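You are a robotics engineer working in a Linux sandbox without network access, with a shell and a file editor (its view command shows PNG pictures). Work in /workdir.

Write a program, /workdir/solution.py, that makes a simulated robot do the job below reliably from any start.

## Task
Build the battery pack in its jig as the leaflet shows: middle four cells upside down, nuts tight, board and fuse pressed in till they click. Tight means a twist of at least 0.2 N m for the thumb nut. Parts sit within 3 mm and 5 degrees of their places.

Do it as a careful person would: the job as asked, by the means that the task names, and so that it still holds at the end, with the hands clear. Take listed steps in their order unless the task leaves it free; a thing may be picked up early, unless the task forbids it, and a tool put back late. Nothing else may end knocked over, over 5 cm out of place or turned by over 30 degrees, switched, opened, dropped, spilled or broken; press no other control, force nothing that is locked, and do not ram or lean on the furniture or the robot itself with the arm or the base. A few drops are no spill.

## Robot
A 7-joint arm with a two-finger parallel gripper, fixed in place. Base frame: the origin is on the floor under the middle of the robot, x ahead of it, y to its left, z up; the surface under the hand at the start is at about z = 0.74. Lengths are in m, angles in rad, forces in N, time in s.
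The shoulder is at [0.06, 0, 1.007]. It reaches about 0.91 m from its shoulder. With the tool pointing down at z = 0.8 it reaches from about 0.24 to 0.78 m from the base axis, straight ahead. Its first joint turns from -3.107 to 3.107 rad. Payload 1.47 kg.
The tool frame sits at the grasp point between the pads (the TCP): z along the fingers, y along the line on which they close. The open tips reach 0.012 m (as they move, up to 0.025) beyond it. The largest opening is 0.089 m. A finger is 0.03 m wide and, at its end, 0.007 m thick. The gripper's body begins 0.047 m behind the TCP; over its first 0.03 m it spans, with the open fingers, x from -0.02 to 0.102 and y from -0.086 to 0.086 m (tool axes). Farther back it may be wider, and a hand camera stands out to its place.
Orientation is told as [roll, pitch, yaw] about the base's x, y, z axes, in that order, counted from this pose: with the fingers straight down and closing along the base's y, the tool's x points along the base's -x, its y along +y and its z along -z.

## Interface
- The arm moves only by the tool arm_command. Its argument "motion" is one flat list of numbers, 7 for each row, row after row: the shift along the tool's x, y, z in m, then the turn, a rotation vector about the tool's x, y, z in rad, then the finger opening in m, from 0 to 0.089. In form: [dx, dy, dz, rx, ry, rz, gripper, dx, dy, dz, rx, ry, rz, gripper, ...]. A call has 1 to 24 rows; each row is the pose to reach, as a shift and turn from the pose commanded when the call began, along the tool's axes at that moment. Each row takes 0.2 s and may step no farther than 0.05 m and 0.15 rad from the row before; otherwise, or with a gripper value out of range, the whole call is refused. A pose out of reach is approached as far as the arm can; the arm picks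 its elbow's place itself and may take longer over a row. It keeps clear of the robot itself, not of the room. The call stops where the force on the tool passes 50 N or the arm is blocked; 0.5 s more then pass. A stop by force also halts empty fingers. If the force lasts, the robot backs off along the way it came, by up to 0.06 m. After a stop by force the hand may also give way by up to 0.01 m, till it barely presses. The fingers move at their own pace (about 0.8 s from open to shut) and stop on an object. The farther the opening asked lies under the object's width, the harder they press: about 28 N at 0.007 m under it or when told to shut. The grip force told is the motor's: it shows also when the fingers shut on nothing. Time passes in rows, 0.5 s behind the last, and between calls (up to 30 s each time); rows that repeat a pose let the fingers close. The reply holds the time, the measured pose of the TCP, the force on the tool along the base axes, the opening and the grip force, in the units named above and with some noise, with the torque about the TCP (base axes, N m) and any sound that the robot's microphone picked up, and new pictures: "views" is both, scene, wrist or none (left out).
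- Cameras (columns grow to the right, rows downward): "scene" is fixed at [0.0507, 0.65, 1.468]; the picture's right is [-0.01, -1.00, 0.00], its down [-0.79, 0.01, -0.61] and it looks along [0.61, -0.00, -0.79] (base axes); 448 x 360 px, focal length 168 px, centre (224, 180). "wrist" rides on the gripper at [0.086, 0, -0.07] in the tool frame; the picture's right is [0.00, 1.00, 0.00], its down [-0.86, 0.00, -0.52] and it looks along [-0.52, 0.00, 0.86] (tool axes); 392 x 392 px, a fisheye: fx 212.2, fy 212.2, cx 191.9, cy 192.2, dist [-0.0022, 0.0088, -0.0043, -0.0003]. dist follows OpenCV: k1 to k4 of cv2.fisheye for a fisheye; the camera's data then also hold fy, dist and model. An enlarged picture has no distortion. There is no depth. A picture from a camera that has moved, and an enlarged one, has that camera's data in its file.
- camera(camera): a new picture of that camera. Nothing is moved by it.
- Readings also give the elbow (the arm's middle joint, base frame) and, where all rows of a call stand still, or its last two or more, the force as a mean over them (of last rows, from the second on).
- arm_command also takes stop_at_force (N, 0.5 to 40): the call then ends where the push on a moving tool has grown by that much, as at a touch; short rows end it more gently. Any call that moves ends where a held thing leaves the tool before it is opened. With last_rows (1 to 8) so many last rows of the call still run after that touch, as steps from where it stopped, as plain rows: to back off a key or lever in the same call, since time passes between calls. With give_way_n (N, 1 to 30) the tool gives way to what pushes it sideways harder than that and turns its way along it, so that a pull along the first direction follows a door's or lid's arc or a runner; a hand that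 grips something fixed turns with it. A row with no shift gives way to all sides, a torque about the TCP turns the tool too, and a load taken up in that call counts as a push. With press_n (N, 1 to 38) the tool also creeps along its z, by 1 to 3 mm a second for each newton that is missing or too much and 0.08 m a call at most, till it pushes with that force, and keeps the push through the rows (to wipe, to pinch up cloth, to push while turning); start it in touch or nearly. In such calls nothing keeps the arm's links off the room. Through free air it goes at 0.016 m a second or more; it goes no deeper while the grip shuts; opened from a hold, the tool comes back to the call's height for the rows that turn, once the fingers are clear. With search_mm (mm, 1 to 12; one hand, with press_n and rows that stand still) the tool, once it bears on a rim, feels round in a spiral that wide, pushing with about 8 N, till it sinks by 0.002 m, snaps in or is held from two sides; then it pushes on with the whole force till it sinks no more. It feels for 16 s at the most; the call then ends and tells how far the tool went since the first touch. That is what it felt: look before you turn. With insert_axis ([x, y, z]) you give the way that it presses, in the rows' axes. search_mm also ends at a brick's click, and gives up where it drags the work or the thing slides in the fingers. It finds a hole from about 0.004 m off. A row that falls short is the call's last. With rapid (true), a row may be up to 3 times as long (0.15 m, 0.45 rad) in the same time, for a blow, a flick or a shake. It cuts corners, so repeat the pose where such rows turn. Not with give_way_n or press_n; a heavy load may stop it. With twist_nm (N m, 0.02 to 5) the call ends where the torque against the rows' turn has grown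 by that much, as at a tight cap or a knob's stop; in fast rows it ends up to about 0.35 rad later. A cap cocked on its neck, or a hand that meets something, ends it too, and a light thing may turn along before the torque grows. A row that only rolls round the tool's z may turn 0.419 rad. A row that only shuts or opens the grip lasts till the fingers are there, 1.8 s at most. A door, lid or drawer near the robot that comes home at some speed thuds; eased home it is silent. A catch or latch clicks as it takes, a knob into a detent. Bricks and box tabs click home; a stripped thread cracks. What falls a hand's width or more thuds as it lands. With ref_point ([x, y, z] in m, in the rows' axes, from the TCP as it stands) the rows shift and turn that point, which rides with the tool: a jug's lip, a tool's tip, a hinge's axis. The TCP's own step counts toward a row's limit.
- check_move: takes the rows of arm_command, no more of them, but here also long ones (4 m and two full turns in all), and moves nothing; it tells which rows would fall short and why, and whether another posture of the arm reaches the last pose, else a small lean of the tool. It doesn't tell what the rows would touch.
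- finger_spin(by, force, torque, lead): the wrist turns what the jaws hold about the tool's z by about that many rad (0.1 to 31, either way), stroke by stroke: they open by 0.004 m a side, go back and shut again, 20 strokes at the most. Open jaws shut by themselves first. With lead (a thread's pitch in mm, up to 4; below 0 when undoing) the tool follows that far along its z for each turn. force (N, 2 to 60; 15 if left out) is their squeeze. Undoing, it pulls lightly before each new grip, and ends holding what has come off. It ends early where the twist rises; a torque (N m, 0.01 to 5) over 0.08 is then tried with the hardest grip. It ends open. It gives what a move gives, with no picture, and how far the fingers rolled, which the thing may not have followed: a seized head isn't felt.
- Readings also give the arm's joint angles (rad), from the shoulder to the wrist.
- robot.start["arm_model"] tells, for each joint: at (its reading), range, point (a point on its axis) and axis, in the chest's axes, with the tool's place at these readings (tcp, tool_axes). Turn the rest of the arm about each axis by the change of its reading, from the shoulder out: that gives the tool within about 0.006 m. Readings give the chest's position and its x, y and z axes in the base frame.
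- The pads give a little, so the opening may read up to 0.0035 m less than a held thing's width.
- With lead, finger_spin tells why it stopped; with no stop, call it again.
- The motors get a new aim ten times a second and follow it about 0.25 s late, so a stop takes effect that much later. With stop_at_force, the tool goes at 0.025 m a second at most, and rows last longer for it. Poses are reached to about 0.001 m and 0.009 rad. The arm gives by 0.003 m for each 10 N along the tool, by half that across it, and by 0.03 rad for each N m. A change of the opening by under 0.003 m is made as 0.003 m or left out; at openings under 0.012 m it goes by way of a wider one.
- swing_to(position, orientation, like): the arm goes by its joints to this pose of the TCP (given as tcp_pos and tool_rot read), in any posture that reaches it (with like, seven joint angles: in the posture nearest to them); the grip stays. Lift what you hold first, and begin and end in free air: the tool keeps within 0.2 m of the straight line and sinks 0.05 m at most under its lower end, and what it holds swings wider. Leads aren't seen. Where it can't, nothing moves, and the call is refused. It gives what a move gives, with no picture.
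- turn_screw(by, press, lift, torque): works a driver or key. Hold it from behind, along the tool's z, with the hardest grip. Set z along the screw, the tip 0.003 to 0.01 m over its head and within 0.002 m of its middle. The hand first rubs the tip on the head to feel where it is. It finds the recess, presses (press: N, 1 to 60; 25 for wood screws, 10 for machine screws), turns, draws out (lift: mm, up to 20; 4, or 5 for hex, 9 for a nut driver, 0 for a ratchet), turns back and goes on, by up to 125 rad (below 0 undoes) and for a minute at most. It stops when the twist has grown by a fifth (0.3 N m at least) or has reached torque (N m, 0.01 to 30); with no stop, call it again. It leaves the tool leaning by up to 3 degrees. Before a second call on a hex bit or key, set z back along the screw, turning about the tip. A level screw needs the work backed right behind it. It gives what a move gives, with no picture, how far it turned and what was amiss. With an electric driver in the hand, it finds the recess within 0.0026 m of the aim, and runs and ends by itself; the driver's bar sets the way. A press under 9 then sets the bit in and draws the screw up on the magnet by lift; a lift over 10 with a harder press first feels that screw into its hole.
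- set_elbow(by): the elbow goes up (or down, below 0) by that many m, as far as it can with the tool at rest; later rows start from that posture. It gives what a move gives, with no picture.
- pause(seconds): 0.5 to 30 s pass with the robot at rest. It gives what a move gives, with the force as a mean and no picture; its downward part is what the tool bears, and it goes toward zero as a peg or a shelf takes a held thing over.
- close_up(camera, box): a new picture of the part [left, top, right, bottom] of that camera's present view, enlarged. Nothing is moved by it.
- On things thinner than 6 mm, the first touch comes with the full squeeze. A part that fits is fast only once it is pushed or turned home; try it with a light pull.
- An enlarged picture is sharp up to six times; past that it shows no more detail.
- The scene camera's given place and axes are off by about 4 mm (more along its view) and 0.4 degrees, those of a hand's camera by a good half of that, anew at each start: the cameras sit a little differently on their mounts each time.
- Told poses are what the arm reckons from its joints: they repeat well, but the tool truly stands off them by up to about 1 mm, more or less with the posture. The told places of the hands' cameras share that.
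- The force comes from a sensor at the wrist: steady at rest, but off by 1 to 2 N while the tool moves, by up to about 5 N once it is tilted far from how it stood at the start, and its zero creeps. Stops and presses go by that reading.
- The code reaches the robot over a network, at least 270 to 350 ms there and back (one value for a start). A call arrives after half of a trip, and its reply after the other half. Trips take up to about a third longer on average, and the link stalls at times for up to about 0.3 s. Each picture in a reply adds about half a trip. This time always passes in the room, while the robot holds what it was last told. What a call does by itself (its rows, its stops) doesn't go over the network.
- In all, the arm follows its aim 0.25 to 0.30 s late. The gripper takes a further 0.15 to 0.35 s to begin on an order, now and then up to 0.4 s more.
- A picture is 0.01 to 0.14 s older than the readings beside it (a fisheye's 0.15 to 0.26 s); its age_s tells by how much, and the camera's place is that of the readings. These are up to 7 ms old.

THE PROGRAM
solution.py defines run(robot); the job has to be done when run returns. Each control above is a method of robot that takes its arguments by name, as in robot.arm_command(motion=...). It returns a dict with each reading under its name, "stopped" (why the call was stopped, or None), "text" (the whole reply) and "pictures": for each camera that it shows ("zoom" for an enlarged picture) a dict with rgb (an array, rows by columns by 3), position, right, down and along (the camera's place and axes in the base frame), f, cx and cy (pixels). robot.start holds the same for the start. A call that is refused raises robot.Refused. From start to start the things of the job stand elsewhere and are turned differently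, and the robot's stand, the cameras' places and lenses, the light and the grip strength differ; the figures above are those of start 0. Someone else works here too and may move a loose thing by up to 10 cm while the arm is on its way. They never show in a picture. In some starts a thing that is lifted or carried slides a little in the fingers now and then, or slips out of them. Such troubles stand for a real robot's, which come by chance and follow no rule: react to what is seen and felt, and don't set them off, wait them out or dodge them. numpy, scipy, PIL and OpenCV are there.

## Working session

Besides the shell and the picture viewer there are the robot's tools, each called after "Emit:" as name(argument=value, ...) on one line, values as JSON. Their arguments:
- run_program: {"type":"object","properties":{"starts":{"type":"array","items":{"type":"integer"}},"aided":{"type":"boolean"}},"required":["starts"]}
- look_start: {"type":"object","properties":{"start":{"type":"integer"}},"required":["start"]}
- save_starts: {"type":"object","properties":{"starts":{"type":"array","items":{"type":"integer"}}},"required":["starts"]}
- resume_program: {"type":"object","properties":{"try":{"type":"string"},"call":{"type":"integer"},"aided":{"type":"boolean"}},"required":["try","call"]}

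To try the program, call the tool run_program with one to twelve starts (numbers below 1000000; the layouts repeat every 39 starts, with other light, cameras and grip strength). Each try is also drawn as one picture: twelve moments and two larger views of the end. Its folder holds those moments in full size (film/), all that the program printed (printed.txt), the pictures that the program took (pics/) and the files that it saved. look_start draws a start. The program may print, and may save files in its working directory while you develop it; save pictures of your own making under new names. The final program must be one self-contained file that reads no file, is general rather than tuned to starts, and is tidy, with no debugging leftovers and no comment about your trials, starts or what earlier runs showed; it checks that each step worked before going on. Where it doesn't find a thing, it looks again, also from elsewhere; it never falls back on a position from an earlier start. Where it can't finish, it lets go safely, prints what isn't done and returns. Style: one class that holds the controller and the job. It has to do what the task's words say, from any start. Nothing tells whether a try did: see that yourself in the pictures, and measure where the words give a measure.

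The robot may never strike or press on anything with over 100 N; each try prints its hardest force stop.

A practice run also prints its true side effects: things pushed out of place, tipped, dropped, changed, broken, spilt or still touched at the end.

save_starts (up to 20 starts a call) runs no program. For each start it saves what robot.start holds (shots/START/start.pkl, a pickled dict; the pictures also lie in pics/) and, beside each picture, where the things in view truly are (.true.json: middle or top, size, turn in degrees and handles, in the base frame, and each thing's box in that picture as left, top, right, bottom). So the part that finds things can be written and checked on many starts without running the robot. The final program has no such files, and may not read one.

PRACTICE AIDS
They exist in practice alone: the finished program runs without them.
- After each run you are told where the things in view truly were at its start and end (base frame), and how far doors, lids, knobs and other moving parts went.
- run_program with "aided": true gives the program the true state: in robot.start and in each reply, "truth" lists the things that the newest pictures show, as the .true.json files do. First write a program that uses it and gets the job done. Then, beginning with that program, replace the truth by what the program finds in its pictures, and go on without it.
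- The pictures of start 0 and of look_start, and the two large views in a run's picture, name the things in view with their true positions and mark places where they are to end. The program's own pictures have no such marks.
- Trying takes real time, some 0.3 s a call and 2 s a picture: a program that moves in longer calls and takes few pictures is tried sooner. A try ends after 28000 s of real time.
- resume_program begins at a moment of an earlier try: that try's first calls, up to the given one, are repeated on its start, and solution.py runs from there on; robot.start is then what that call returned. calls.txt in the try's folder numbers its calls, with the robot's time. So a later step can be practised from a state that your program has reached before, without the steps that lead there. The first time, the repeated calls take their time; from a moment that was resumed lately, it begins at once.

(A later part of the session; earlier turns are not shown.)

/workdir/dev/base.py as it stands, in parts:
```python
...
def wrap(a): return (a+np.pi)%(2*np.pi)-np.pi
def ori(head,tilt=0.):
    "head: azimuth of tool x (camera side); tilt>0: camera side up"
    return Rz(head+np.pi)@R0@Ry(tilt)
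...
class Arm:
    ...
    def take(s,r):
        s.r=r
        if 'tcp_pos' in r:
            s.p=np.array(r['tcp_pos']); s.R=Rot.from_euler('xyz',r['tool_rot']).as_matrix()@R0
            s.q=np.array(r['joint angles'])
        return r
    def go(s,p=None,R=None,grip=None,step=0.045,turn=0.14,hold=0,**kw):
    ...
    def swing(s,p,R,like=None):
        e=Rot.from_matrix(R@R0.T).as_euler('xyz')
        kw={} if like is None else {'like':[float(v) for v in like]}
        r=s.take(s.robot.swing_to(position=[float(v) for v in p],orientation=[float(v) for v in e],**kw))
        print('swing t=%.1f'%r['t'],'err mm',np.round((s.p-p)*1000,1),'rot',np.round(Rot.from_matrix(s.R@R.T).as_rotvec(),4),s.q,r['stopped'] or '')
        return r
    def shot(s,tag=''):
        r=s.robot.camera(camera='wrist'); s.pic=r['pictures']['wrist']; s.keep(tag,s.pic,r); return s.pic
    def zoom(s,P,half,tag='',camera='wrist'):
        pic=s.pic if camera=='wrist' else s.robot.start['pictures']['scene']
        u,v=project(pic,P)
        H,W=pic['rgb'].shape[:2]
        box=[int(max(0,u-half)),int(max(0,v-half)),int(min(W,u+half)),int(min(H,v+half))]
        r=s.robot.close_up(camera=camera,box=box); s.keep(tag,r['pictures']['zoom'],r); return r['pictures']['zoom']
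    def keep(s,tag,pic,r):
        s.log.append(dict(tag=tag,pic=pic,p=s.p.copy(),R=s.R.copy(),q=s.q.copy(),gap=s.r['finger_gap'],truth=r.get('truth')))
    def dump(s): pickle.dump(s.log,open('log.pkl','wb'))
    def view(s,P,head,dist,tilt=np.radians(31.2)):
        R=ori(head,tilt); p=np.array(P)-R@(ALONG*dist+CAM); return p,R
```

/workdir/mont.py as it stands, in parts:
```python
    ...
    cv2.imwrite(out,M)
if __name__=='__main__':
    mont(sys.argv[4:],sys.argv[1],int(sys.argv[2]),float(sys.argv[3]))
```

```bash
cd /workdir; d=$(ls -d runs/* | tail -1); ls $d; cat $d/printed.txt
```

```text
calls.txt
film
film.png
log.pkl
pics
printed.txt
solution.py
go t=1.4 err mm [-0.1 -0.5  0. ] rot [ 0.002  0.001 -0.   ] F [-0.3, 0.0, 0.0] gap 0.0889 0.1 q [ 1.253 -0.384 -0.164  2.169 -0.061  1.351 -2.028] 
go t=4.3 err mm [ 0.4 -0.2  0. ] rot [ 0.      0.     -0.0067] F [0.0, -0.2, -0.1] gap 0.0889 0.1 q [ 1.047e+00 -3.770e-01  7.000e-03  2.168e+00  2.000e-03  1.351e+00
 -6.860e-01] 
go t=6.8 err mm [-0.1  0.3 -0.1] rot [0.0015 0.0013 0.0056] F [0.3, 0.0, 0.1] gap 0.0889 0.0 q [ 0.866 -0.382  0.155  2.168  0.061  1.351  0.258] 
go t=9.9 err mm [ 0.5  0.5 -0.3] rot [-0.002  -0.0014 -0.0012] F [-0.2, -0.1, 0.1] gap 0.0889 0.1 q [-1.145 -0.757  2.019  2.641  0.117 -1.15   0.658] 
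go t=20.4 err mm [ 0.4 -0.3  0.8] rot [-0.0023 -0.0003  0.0035] F [0.7, -0.2, 0.2] gap 0.0889 0.1 q [ 1.206 -0.234 -0.391  2.615 -0.295  0.208  0.215] 
go t=24.4 err mm [-0.3 -0.3 -0.3] rot [ 0.      0.     -0.0014] F [0.4, 0.1, -0.6] gap 0.0889 0.0 q [ 1.55   0.269 -0.667  1.887  0.19   1.049 -1.246] 
go t=30.0 err mm [-0.6 -0.1  0.2] rot [ 0.0029  0.0021 -0.0036] F [-0.2, 0.2, -0.2] gap 0.0889 0.0 q [ 1.71   0.405 -1.072  1.873  0.403  1.101  0.834] 
go t=34.5 err mm [2.1 1.1 1.3] rot [-0.0042 -0.0016  0.0074] F [0.0, 0.0, 0.2] gap 0.0889 0.0 q [ 1.187 -0.628 -1.222  2.602 -1.295  0.513  0.918] 
go t=39.2 err mm [ 0.2 -0.9 -0.4] rot [ 0.0054  0.0002 -0.003 ] F [-0.2, 0.1, 0.2] gap 0.0889 0.0 q [ 2.028 -0.831 -1.611  1.963 -0.874  1.278 -0.506] 
go t=44.9 err mm [-0.3  0.6 -0.2] rot [-0.001  -0.0026 -0.0052] F [-0.1, 0.2, 0.2] gap 0.0889 0.1 q [ 1.977 -0.403 -1.923  2.012 -0.445  1.026  1.436] 
go t=49.4 err mm [-0.7 -0.7 -0.6] rot [-0.0035  0.0026  0.0068] F [-0.1, 0.0, -0.3] gap 0.0889 0.1 q [ 1.571 -0.368 -1.342  2.477 -0.99   0.335  0.723] 
go t=53.4 err mm [-0.2  0.2 -0.2] rot [ 0.      0.     -0.0017] F [0.3, -0.1, 0.1] gap 0.0889 0.1 q [ 2.494 -0.794 -1.787  1.747 -0.812  1.295 -0.597] 
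go t=59.1 err mm [-0.4 -0.3  0.6] rot [ 0.0016  0.0012 -0.0068] F [0.4, -0.2, 0.2] gap 0.0889 0.1 q [ 2.52  -0.497 -2.152  1.78  -0.459  1.117  1.431] 
go t=64.4 err mm [-2.  -1.4 -0.9] rot [ 0.0029 -0.0058  0.004 ] F [0.3, 0.1, 0.3] gap 0.0889 0.0 q [ 2.986 -0.731 -1.967  2.168 -1.557  0.497  1.079] 
go t=67.9 err mm [ -3.  -20.7  -2.2] rot [ 0.2373  0.0107 -0.4849] F [0.1, -0.2, 0.2] gap 0.0889 0.0 q [ 3.061 -1.316 -1.599  1.826 -1.415  1.26   0.017] 
go t=70.2 err mm [-29.5  -3.4  -1.8] rot [ 0.1167 -0.2484  1.8668] F [-0.3, 0.1, 0.0] gap 0.0889 0.1 q [ 3.061 -1.312 -1.6    1.822 -1.41   1.26   0.049] 
go t=74.2 err mm [-0.  -0.1  0.1] rot [ 0.0048 -0.0047 -0.0002] F [0.1, 0.0, 0.4] gap 0.0889 0.0 q [ 1.616 -1.356 -1.421  2.934 -1.855  1.063  1.033] 
go t=78.5 err mm [0.2 0.  0.1] rot [-0.0041  0.0003  0.0047] F [0.0, 0.2, 0.1] gap 0.0889 0.0 q [ 2.206 -1.201 -1.417  2.372 -1.204  1.414 -0.311] 
go t=84.2 err mm [-0.  -0.5 -0.4] rot [-0.0024  0.0018 -0.0045] F [-0.4, -0.7, -0.2] gap 0.0889 0.1 q [ 2.061 -0.838 -1.475  2.403 -0.972  1.112  1.876] 
go t=88.8 err mm [-0.5  0.5 -0.1] rot [-0.0001 -0.0029  0.0016] F [0.2, 0.0, -0.2] gap 0.0889 0.0 q [ 1.998 -1.021 -1.286  2.92  -1.71   0.754  1.079] 
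go t=92.8 err mm [0.4 0.2 0.4] rot [-0.0028  0.0004 -0.0028] F [-0.4, 0.2, -0.4] gap 0.0889 0.1 q [ 2.62  -0.972 -1.421  2.389 -1.044  1.239 -0.387] 
go t=98.5 err mm [ 0.3 -0.6 -0.6] rot [ 0.0029 -0.0006  0.    ] F [0.0, -0.6, -0.2] gap 0.0889 0.1 q [ 2.391 -0.469 -1.4    2.452 -0.62   0.874  1.625] 
go t=101.8 err mm [-0.4  0.1 -0.1] rot [0.003  0.0017 0.0068] F [0.0, -0.1, 0.4] gap 0.0889 0.0 q [ 1.492 -0.75  -1.396  2.786 -1.756  0.527  1.204] 
go t=105.8 err mm [ 1.1 -0.3 -0.2] rot [-0.0029  0.0051 -0.0063] F [-0.2, 0.2, 0.0] gap 0.0889 0.0 q [ 2.089 -0.867 -1.566  2.283 -0.995  1.143 -0.445] 
go t=111.4 err mm [-0.8  0.8 -0.4] rot [-0.0003 -0.0056 -0.0005] F [-0.5, 0.0, 0.4] gap 0.0889 0.1 q [ 2.04  -0.342 -1.705  2.358 -0.489  0.792  1.527] 
go t=115.5 err mm [0.1 0.1 0.7] rot [0.0026 0.0027 0.0006] F [0.0, 0.1, 1.5] gap 0.0889 0.1 q [ 2.836 -1.019 -2.187  1.497 -1.278  0.639  0.707] 
go t=119.9 err mm [-9.9 -4.4 -1.8] rot [ 0.0905 -0.0624 -0.3205] F [0.2, -0.6, 0.2] gap 0.0889 0.0 q [ 3.061 -1.463 -1.599  0.761 -1.363  1.377 -0.604] 
go t=124.3 err mm [-7.  -4.6 -1.5] rot [-0.0151 -0.0802  1.2399] F [0.0, -0.1, 0.0] gap 0.0889 0.0 q [ 3.054 -1.477 -1.55   0.862 -1.599  1.412  0.347] 
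go t=129.8 err mm [10.8 -5.5 -2. ] rot [-0.0012  0.002  -0.0164] F [-0.2, -0.2, 0.1] gap 0.0889 0.1 q [ 3.06  -0.552 -1.613  2.18  -1.061  0.578  0.728] 
go t=132.1 err mm [ 45.7 -67.7   1.3] rot [ 0.5295  0.2343 -1.1782] F [-0.2, -0.4, 0.1] gap 0.0889 0.1 q [ 3.058 -0.585 -1.602  2.176 -1.091  0.599  0.733] 
go t=134.4 err mm [-43.3 -51.3   2. ] rot [ 0.3995 -0.4036  1.1528] F [-0.2, -0.1, 0.0] gap 0.0889 0.1 q [ 3.063 -0.581 -1.599  2.169 -1.079  0.614  0.733] 
```

```bash
cd /workdir; cat > dev/show.py <<'EOF'
import sys,pickle,cv2,numpy as np
def grid(ims,out,cols,scale=1.0,labels=None):
    ims=[cv2.resize(np.ascontiguousarray(i[...,::-1]) if i.ndim==3 else cv2.cvtColor(i,cv2.COLOR_GRAY2BGR),None,fx=scale,fy=scale,interpolation=cv2.INTER_CUBIC if scale>1 else cv2.INTER_AREA) for i in ims]
    H=max(i.shape[0] for i in ims);W=max(i.shape[1] for i in ims)
    M=np.zeros(((len(ims)+cols-1)//cols*H,cols*W,3),np.uint8)
    for k,i in enumerate(ims):
        if labels: cv2.putText(i,str(labels[k]),(3,14),0,0.5,(255,0,255),1)
        M[k//cols*H:k//cols*H+i.shape[0],k%cols*W:k%cols*W+i.shape[1]]=i
    cv2.imwrite(out,M)
if __name__=='__main__':
    L=pickle.load(open(sys.argv[1]+'/log.pkl','rb'))
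    sel=sys.argv[4:]
    idx=[i for i,e in enumerate(L) if e['tag'] in sel or str(i) in sel or sel==['all']]
    grid([L[i]['pic']['rgb'] for i in idx],'/workdir/pics/a.png',int(sys.argv[2]),float(sys.argv[3]),[f"{i} {L[i]['tag']}" for i in idx])
EOF
python3 dev/show.py runs/004_start0 4 1.1 leaf leafz
```

```text
(no output)
```

View /workdir/pics/a.png

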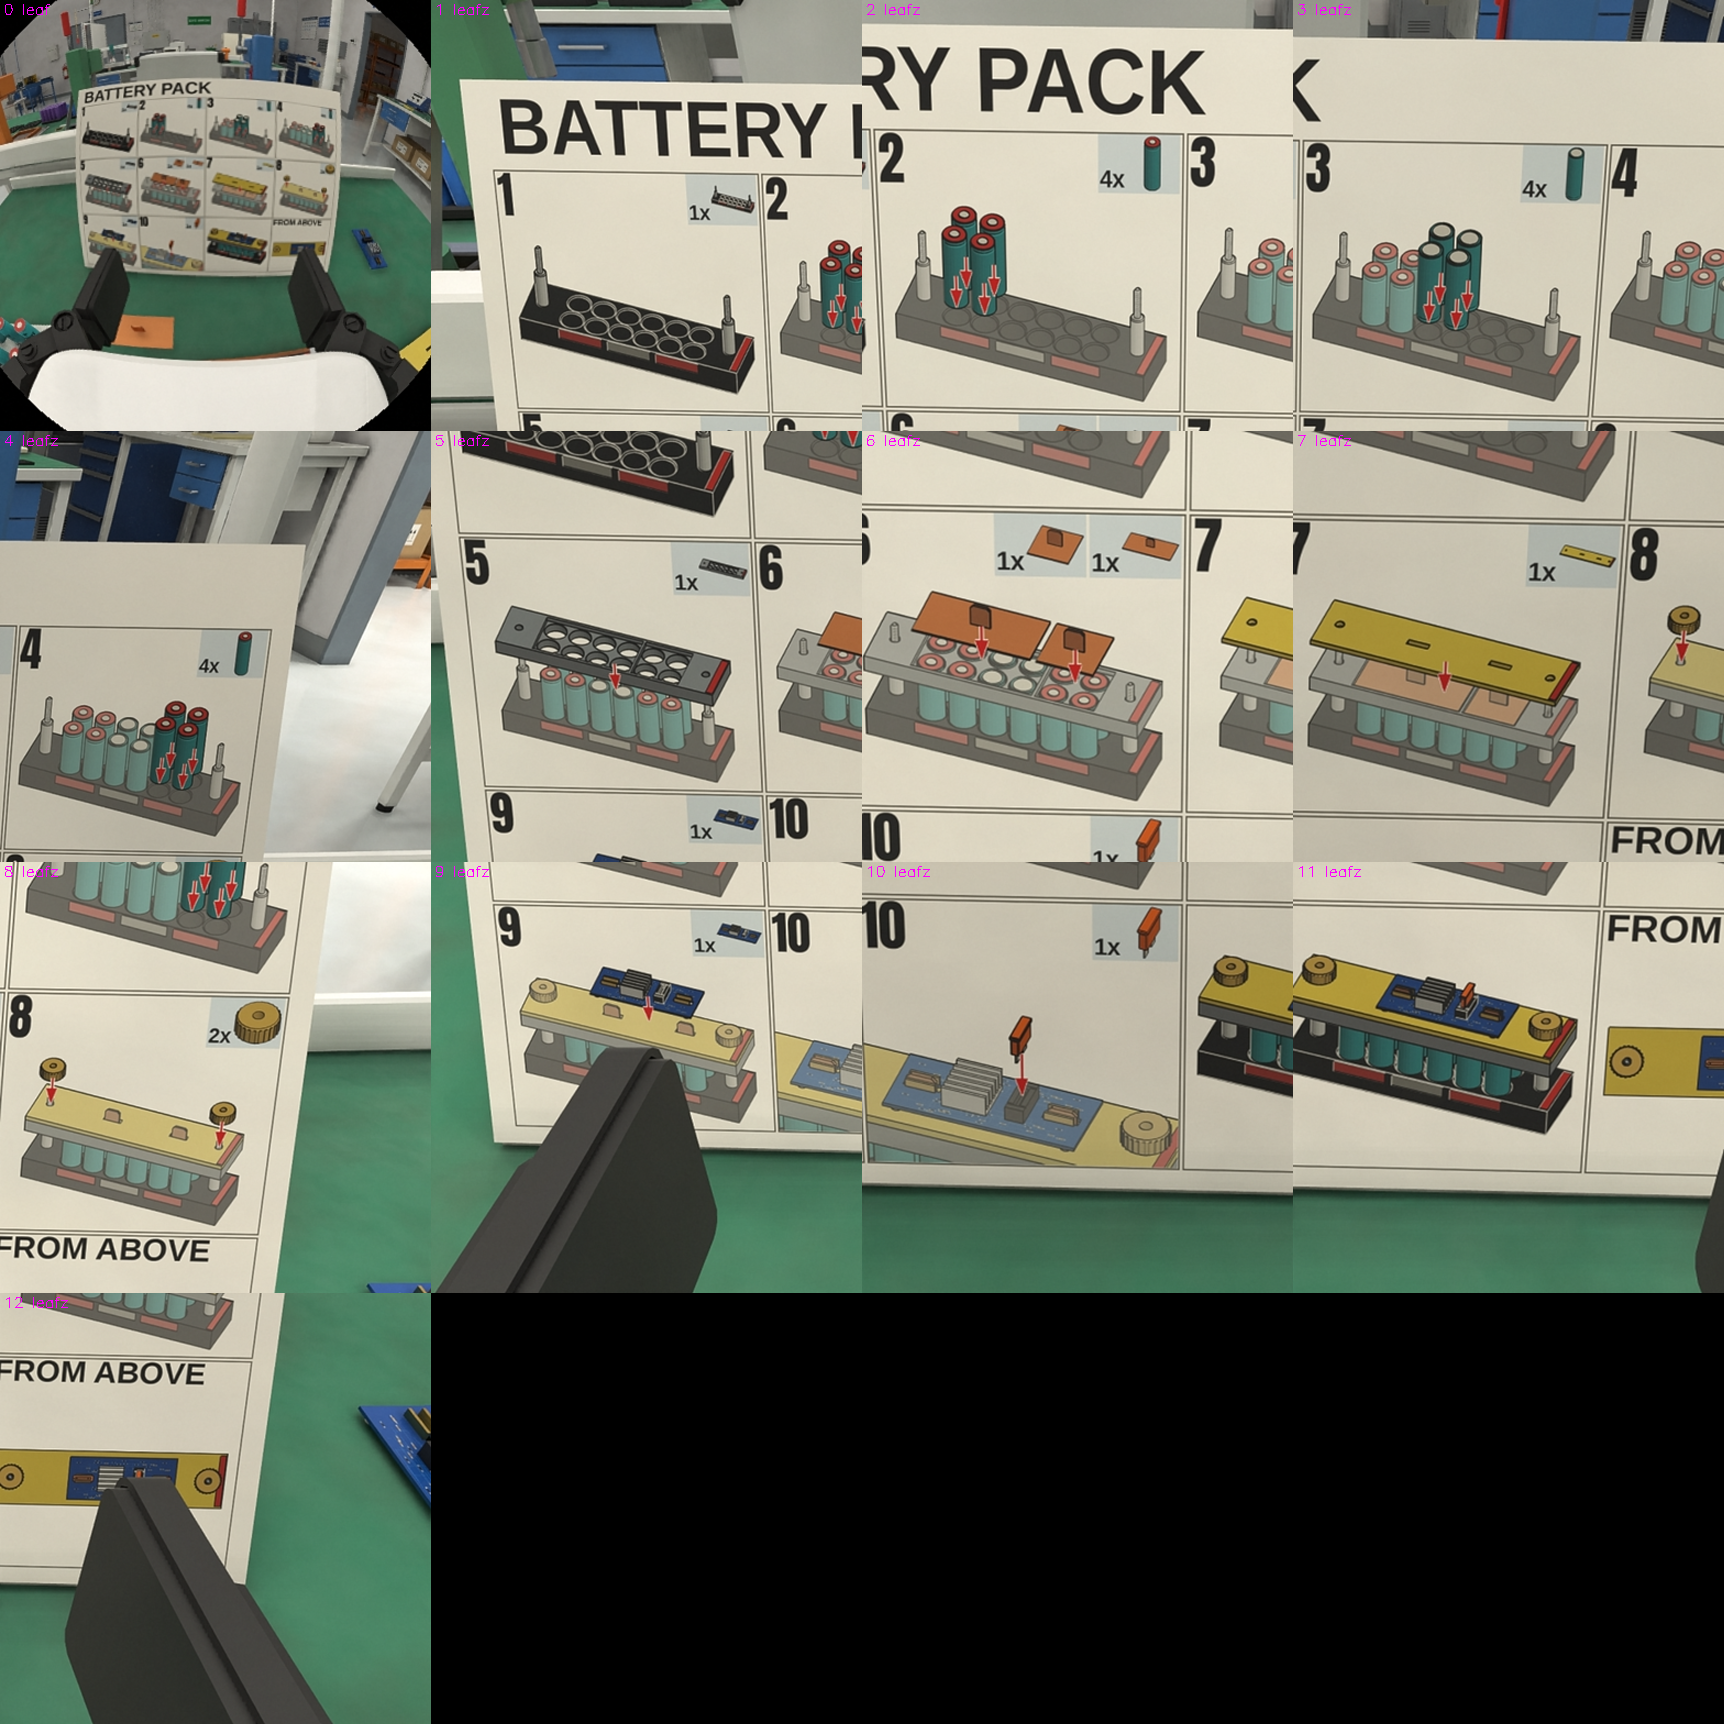

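```bash
cd /workdir
python3 dev/show.py runs/004_start0 5 0.95 holderz upperz lidz longz shortz nutz fusez boardz
```

```text
(no output)
```

View /workdir/pics/a.png

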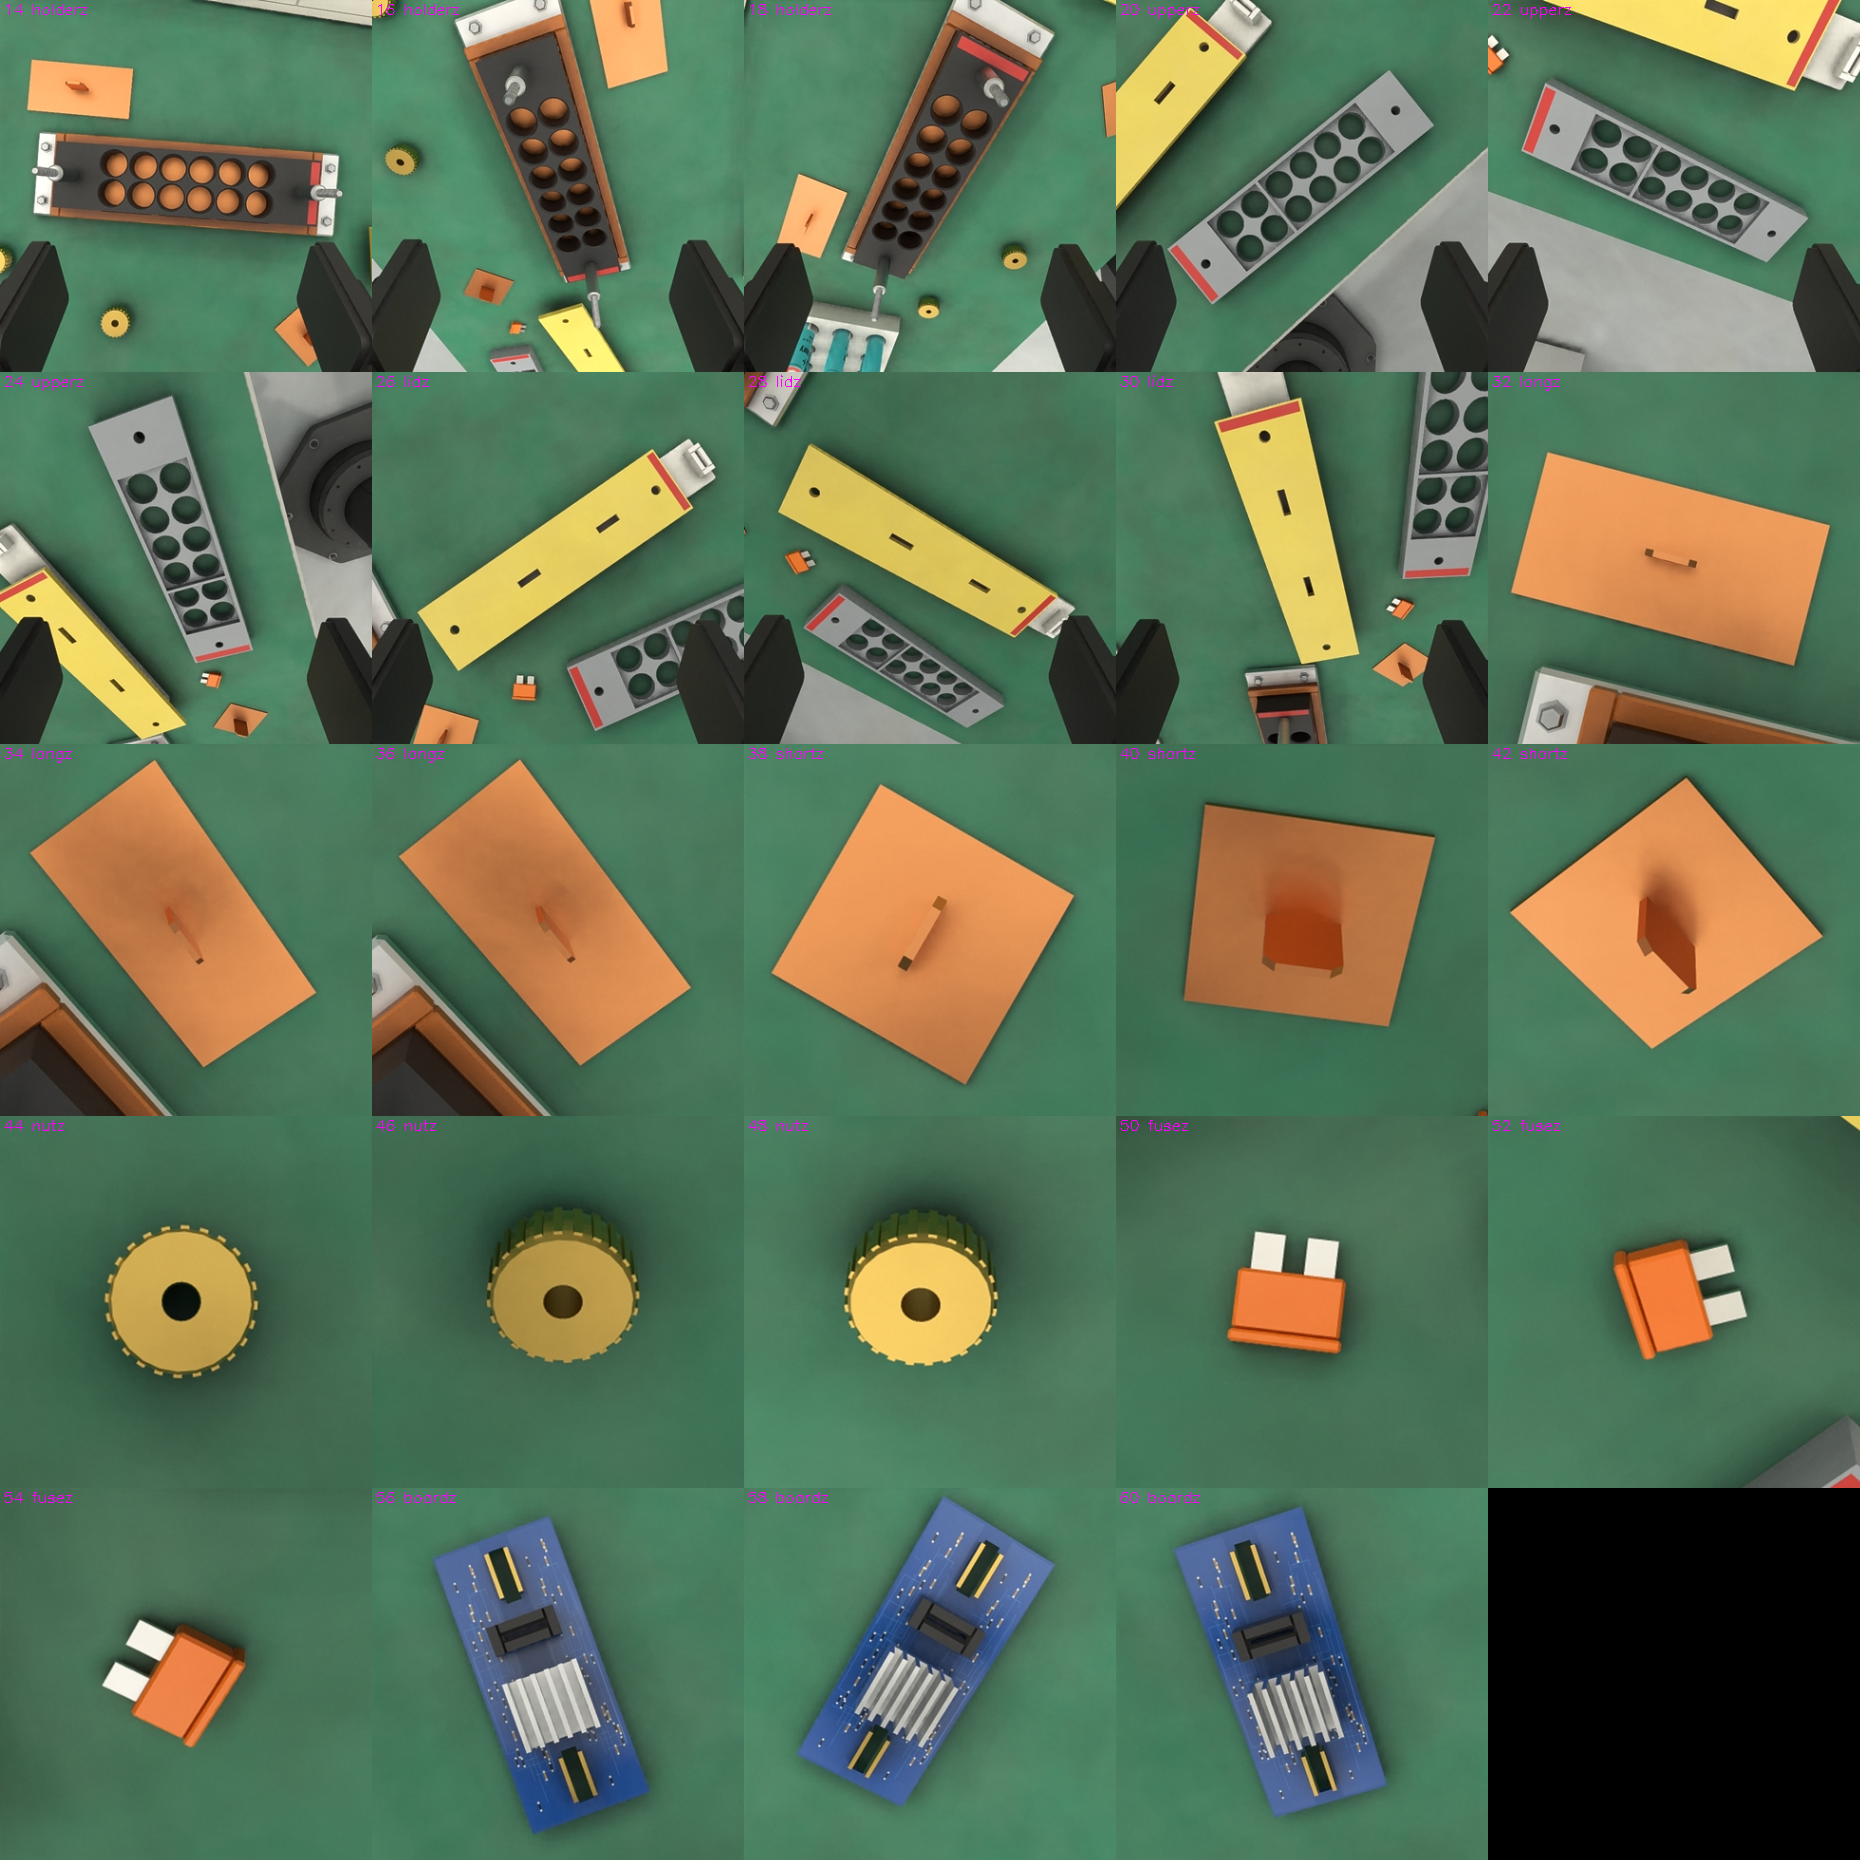

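```bash
cd /workdir; cat >> dev/base.py <<'EOF'
def rodr(w):
    return cv2.Rodrigues(np.asarray(w,float))[0]
class Kin:
    def __init__(s,start):
        m=start['arm_model']; C=np.array(start['chest axes']).T; o=np.array(start['chest position'])
        s.at=np.array(m['at']); s.lim=np.array(m['range']); s.pt=np.array(m['point'])@C.T+o; s.ax=np.array(m['axis'])@C.T
        s.ax/=np.linalg.norm(s.ax,axis=1,keepdims=True)
        s.tcp=C@m['tcp']+o; s.Rt=Rot.from_matrix(C@np.array(m['tool_axes']).T).as_matrix()
    def fk(s,q):
        R=np.eye(3); t=np.zeros(3); P=np.zeros((7,3)); A=np.zeros((7,3))
        for i in range(7):
            P[i]=R@s.pt[i]+t; A[i]=R@s.ax[i]
            R=R@rodr(s.ax[i]*(q[i]-s.at[i])); t=P[i]-R@s.pt[i]
        return R@s.tcp+t,R@s.Rt,P,A
    def ik(s,p,R,q=None):
        if q is None:
            w=p-0.25*R[:,2]; az=np.arctan2(w[1],w[0]-0.06)
            q=np.array([az,0.1,0,1.9,0,1.1,wrap(az-np.arctan2(-R[0,1],R[1,1])-np.pi)])
        q=np.array(q,float)
        for it in range(60):
            t,Rq,P,A=s.fk(q)
            e=np.r_[p-t,0.3*cv2.Rodrigues(R@Rq.T)[0].ravel()]
            J=np.r_[np.cross(A,t-P).T,0.3*A.T]
            Ji=J.T@np.linalg.inv(J@J.T+1e-4*np.eye(6))
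            pull=np.array([0,0,-q[2],0,-0.3*q[4],0,0])*(0.5 if it<40 else 0)
            dq=Ji@e+pull-Ji@(J@pull)
            q+=dq*min(1,0.4/(abs(dq).max()+1e-9))
            q[6]=wrap(q[6]); q[:6]=np.clip(q[:6],s.lim[:6,0]+0.05,s.lim[:6,1]-0.05)
            if abs(dq).max()<2e-3: break
        return q,np.linalg.norm(e)
def fly(a,p,R):
    if not hasattr(a,'kin'): a.kin=Kin(a.robot.start)
    q,e=a.kin.ik(np.array(p,float),R); print('ik',q.round(2),round(e,4))
    return a.swing(np.array(p,float),R,q)
EOF
cat > dev/e2.py <<'EOF'
def run(robot):
    a=Arm(robot); np.set_printoptions(suppress=True,linewidth=200)
    H=np.array([0.392,0.381,0.775]); az=np.arctan2(H[1],H[0]-0.06)
    fly(a,H+[0,0,0.15],ori(az))
    p0,Rr=a.p.copy(),a.R.copy()
    def step(row,n=1,**kw):
        r=a.take(robot.arm_command(motion=(row+[0.089])*n,**kw))
        print(row,'->',np.round(Rr.T@(a.p-p0)*1000,1),np.round(Rot.from_matrix(Rr.T@a.R).as_rotvec()*1000,0),r['t'])
        return r
    print(step([0,0,0,0,0,0])['text'])
    for k in range(4): step([0.0004,0,0,0,0,0])
    for k in range(4): step([-0.0004,0,0,0,0,0])
    for k in range(4): step([0,0.0004,0,0,0,0])
    for k in range(4): step([0,-0.0004,0,0,0,0])
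    for k in range(4): step([0,0,0,0,0,0.003])
    for k in range(4): step([0,0,0,0,0,-0.003])
    step([0,0,0.03,0,0,0]); step([0,0,0,0,0,0]); step([0,0,0,0,0,0],5); step([0,0,-0.03,0,0,0]);step([0,0,0,0,0,0])
    step([0.03,0,0,0,0,0]); step([0,0,0,0,0,0]); step([-0.03,0,0,0,0,0]);step([0,0,0,0,0,0])
    for dh,tilt,dist in ((0,31.2,0.26),(0,0,0.26),(1.57,0,0.26),(2.7,0,0.26),(-1.57,0,0.26),(-2.7,0,0.26),(0,10,0.35),(1.0,25,0.25),(-1.0,25,0.25),(0,-15,0.28)):
        p,R=a.view(H,az+dh,dist,np.radians(tilt)); fly(a,p,R); robot.pause(seconds=0.5); a.take(robot.pause(seconds=0.5)); a.shot('cal'); a.zoom(H,70,'calz')
    p,R=a.view(H+[-0.2,0,0],az,0.3,0); fly(a,p,R)
    for g in (0.089,0.056,0.021,0.0):
        a.go(grip=g,hold=6); a.shot('fing'); r=robot.close_up(camera='wrist',box=[92,160,292,360]); a.keep('fingz',r['pictures']['zoom'],r)
    a.go(grip=0.089,hold=6)
    ax=np.array([0.7071,-0.7071,0])
    for tag,P,head,tilt,dist,half in (('stud',H+ax*0.095+[0,0,0.035],az,75,0.2,50),('pock',H,az,31.2,0.2,33),('board',[0.767,0.294,0.748],-0.2,75,0.25,50),('board',[0.767,0.294,0.748],1.2,65,0.22,55),('board',[0.767,0.294,0.748],0.4,31.2,0.17,36),('upper',[0.539,0.018,0.75],0.3,31.2,0.17,70),('upper',[0.539,0.018,0.75],0.7,70,0.22,50),('lid',[0.65,0.09,0.76],0.7,70,0.25,50),('fuse',[0.454,0.146,0.743],0.3,70,0.22,33),('short',[0.393,0.2,0.75],1.2,70,0.22,33),('tray',[0.169,0.593,0.8],1.4,31.2,0.22,90)):
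        p,R=a.view(P,head,dist,np.radians(tilt))
        a.go(np.r_[a.p[:2],0.95]); fly(a,np.r_[p[:2],0.95],R); a.go(p,R,hold=2); a.shot(tag); a.zoom(P,half,tag+'z')
    a.dump()
EOF
cat dev/base.py dev/e2.py > solution.py; python3 - <<'EOF'
import sys; sys.path.insert(0,'/workdir/dev')
from base import *
import time
d=pickle.load(open('/workdir/shots/0/start.pkl','rb'))
k=Kin(d); t=time.time()
for P,h,ti in (([0.39,0.38,0.9],0.8,0),([0.39,0.38,0.9],2.5,0),([0.39,0.38,0.8],0.8,1.0),([0.39,0.38,0.8],2.3,1.0),([0.39,0.38,0.8],0.8,-0.6),([0.76,0.29,0.77],0.3,0),([0.85,0.29,0.77],0.3,0),([0.9,0.2,0.77],0.3,0)):
    q,e=k.ik(np.array(P),ori(h,ti)); print(q.round(2),round(e,4))
print(time.time()-t)
EOF
```

```text
[ 0.86  0.18 -0.    2.02 -0.    0.94  0.06] 0.0001
[ 0.86  0.18 -0.    2.02 -0.    0.94 -1.64] 0.0001
[ 0.91  0.61 -0.    2.63  0.1  -1.09  0.01] 0.0
[ 0.37  0.6   0.14  1.94  0.98  1.18 -2.48] 0.0001
[0.84 0.82 0.   1.32 0.02 1.6  0.04] 0.0
[ 0.39  1.36 -0.    0.45  0.    1.32  0.09] 0.037
[ 0.35  1.41 -0.    0.36  0.    1.3   0.05] 0.1101
[ 0.23  1.41 -0.    0.38  0.    1.22 -0.07] 0.1228
0.03838324546813965
```

Emit:
run_program(starts=[0])

```text
start 0: the program crashed; ended at 202 s after 141 calls; force stops 0; side effects: none; picture: runs/005_start0/film.png
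truly, at the start (base frame, m): round cell middle [0.093, 0.596, 0.779], turned -106.0 degrees; round cell middle [0.127, 0.572, 0.779], turned -59.0 degrees; round cell middle [0.162, 0.547, 0.779], turned -12.0 degrees; round cell middle [0.196, 0.522, 0.779], turned -105.0 degrees; round cell middle [0.118, 0.63, 0.779], turned -58.0 degrees; round cell middle [0.152, 0.606, 0.779], turned -11.0 degrees; round cell middle [0.186, 0.581, 0.779], turned -104.0 degrees; round cell middle [0.22, 0.556, 0.779], turned -57.0 degrees; round cell middle [0.143, 0.664, 0.779], turned -10.0 degrees; round cell middle [0.177, 0.64, 0.779], turned -103.0 degrees; round cell middle [0.211, 0.615, 0.779], turned -56.0 degrees; round cell middle [0.245, 0.59, 0.779], turned -9.0 degrees; upper cell holder middle [0.539, 0.018, 0.747], turned 132.0 degrees; long copper strip middle [0.378, 0.516, 0.75], turned 134.0 degrees; short copper strip middle [0.393, 0.2, 0.75], turned -179.0 degrees; clamp lid middle [0.566, 0.155, 0.76], turned -38.0 degrees
truly, at the end (base frame, m): round cell middle [0.093, 0.596, 0.779], turned -106.0 degrees; round cell middle [0.127, 0.572, 0.779], turned -59.0 degrees; round cell middle [0.162, 0.547, 0.779], turned -12.0 degrees; round cell middle [0.196, 0.522, 0.779], turned -105.0 degrees; round cell middle [0.118, 0.63, 0.779], turned -58.0 degrees; round cell middle [0.152, 0.606, 0.779], turned -11.0 degrees; round cell middle [0.186, 0.581, 0.779], turned -104.0 degrees; round cell middle [0.22, 0.556, 0.779], turned -57.0 degrees; round cell middle [0.143, 0.664, 0.779], turned -10.0 degrees; round cell middle [0.177, 0.64, 0.779], turned -103.0 degrees; round cell middle [0.211, 0.615, 0.779], turned -56.0 degrees; round cell middle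 [0.245, 0.59, 0.779], turned -9.0 degrees; upper cell holder middle [0.539, 0.018, 0.747], turned 132.0 degrees; long copper strip middle [0.378, 0.516, 0.75], turned 134.0 degrees; short copper strip middle [0.393, 0.2, 0.75], turned -179.0 degrees; clamp lid middle [0.566, 0.155, 0.76], turned -38.0 degrees
=181.0 err mm [-0.5 -0.6 -0.2] rot [ 0.001  -0.0033  0.0026] [ 0.098 -0.346 -0.101  2.648  0.386  0.337 -0.642] 
go t=183.1 err mm [0.  0.4 0. ] rot [-0.0018  0.      0.0006] F [-0.2, -0.1, 0.2] gap 0.0889 0.0 q [ 0.567  0.099 -0.431  2.525  1.698  0.12  -1.819] 
go t=186.8 err mm [ 0.2  0.8 -0.4] rot [ 0.0013  0.0015 -0.002 ] F [-0.1, -0.4, 0.1] gap 0.0889 0.1 q [ 0.12  -0.342 -0.122  2.644  0.356  0.337 -0.611] 
ik [-0.56 -0.26 -0.05  2.72  1.53  1.13 -2.4 ] 0.0001
swing t=189.9 err mm [ 0.8  0.8 -0.4] rot [-0.0006  0.0018 -0.0015] [-0.538 -0.262 -0.07   2.717  1.534  1.119 -2.403] 
go t=192.6 err mm [-0.3 -0.9  0.1] rot [ 0.0002 -0.0002  0.0016] F [-0.3, -0.3, 0.1] gap 0.0889 0.0 q [-0.531  0.234 -0.094  2.644  1.717  1.19  -2.859] 
go t=195.4 err mm [-0.8 -0.3  0.9] rot [-0.0013  0.0015  0.    ] F [-0.4, -0.1, 0.1] gap 0.0889 0.1 q [-0.518 -0.265 -0.098  2.717  1.517  1.121 -2.398] 
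ik [-0.26 -0.05 -0.01  2.5   1.81  0.93 -2.42] 0.0002
swing t=197.0 err mm [0.3 0.3 0.2] rot [ 0.0003 -0.0014  0.0027] [-0.349 -0.051  0.07   2.501  1.806  0.934 -2.421] 
go t=198.9 err mm [-0.6 -0.4 -0.3] rot [-0.0004 -0.0006 -0.0053] F [-0.1, -0.3, 0.3] gap 0.0889 0.1 q [-0.264  0.239 -0.035  2.478  1.965  1.026 -2.721] 
go t=201.5 err mm [-0.2  0.6  0.4] rot [-0.0002  0.0024 -0.0002] F [-0.7, -0.3, 0.0] gap 0.0889 0.1 q [-0.244 -0.059 -0.028  2.506  1.81   0.92  -2.419] 
ik [-3.   -1.97 -0.99  3.11  0.37  3.06 -2.14] 0.1798
Traceback (most recent call last):
  File "solution.py", line 133, in run
    a.go(np.r_[a.p[:2],0.95]); fly(a,np.r_[p[:2],0.95],R); a.go(p,R,hold=2); a.shot(tag); a.zoom(P,half,tag+'z')
                               ~~~^^^^^^^^^^^^^^^^^^^^^^^
  File "solution.py", line 105, in fly
    return a.swing(np.array(p,float),R,q)
           ~~~~~~~^^^^^^^^^^^^^^^^^^^^^^^
  File "solution.py", line 56, in swing
    r=s.take(s.robot.swing_to(position=[float(v) for v in p],orientation=[float(v) for v in e],**kw))
             ~~~~~~~~~~~~~~~~^^^^^^^^^^^^^^^^^^^^^^^^^^^^^^^^^^^^^^^^^^^^^^^^^^^^^^^^^^^^^^^^^^^^^^^
Refused: it found no way there; nothing moved
```

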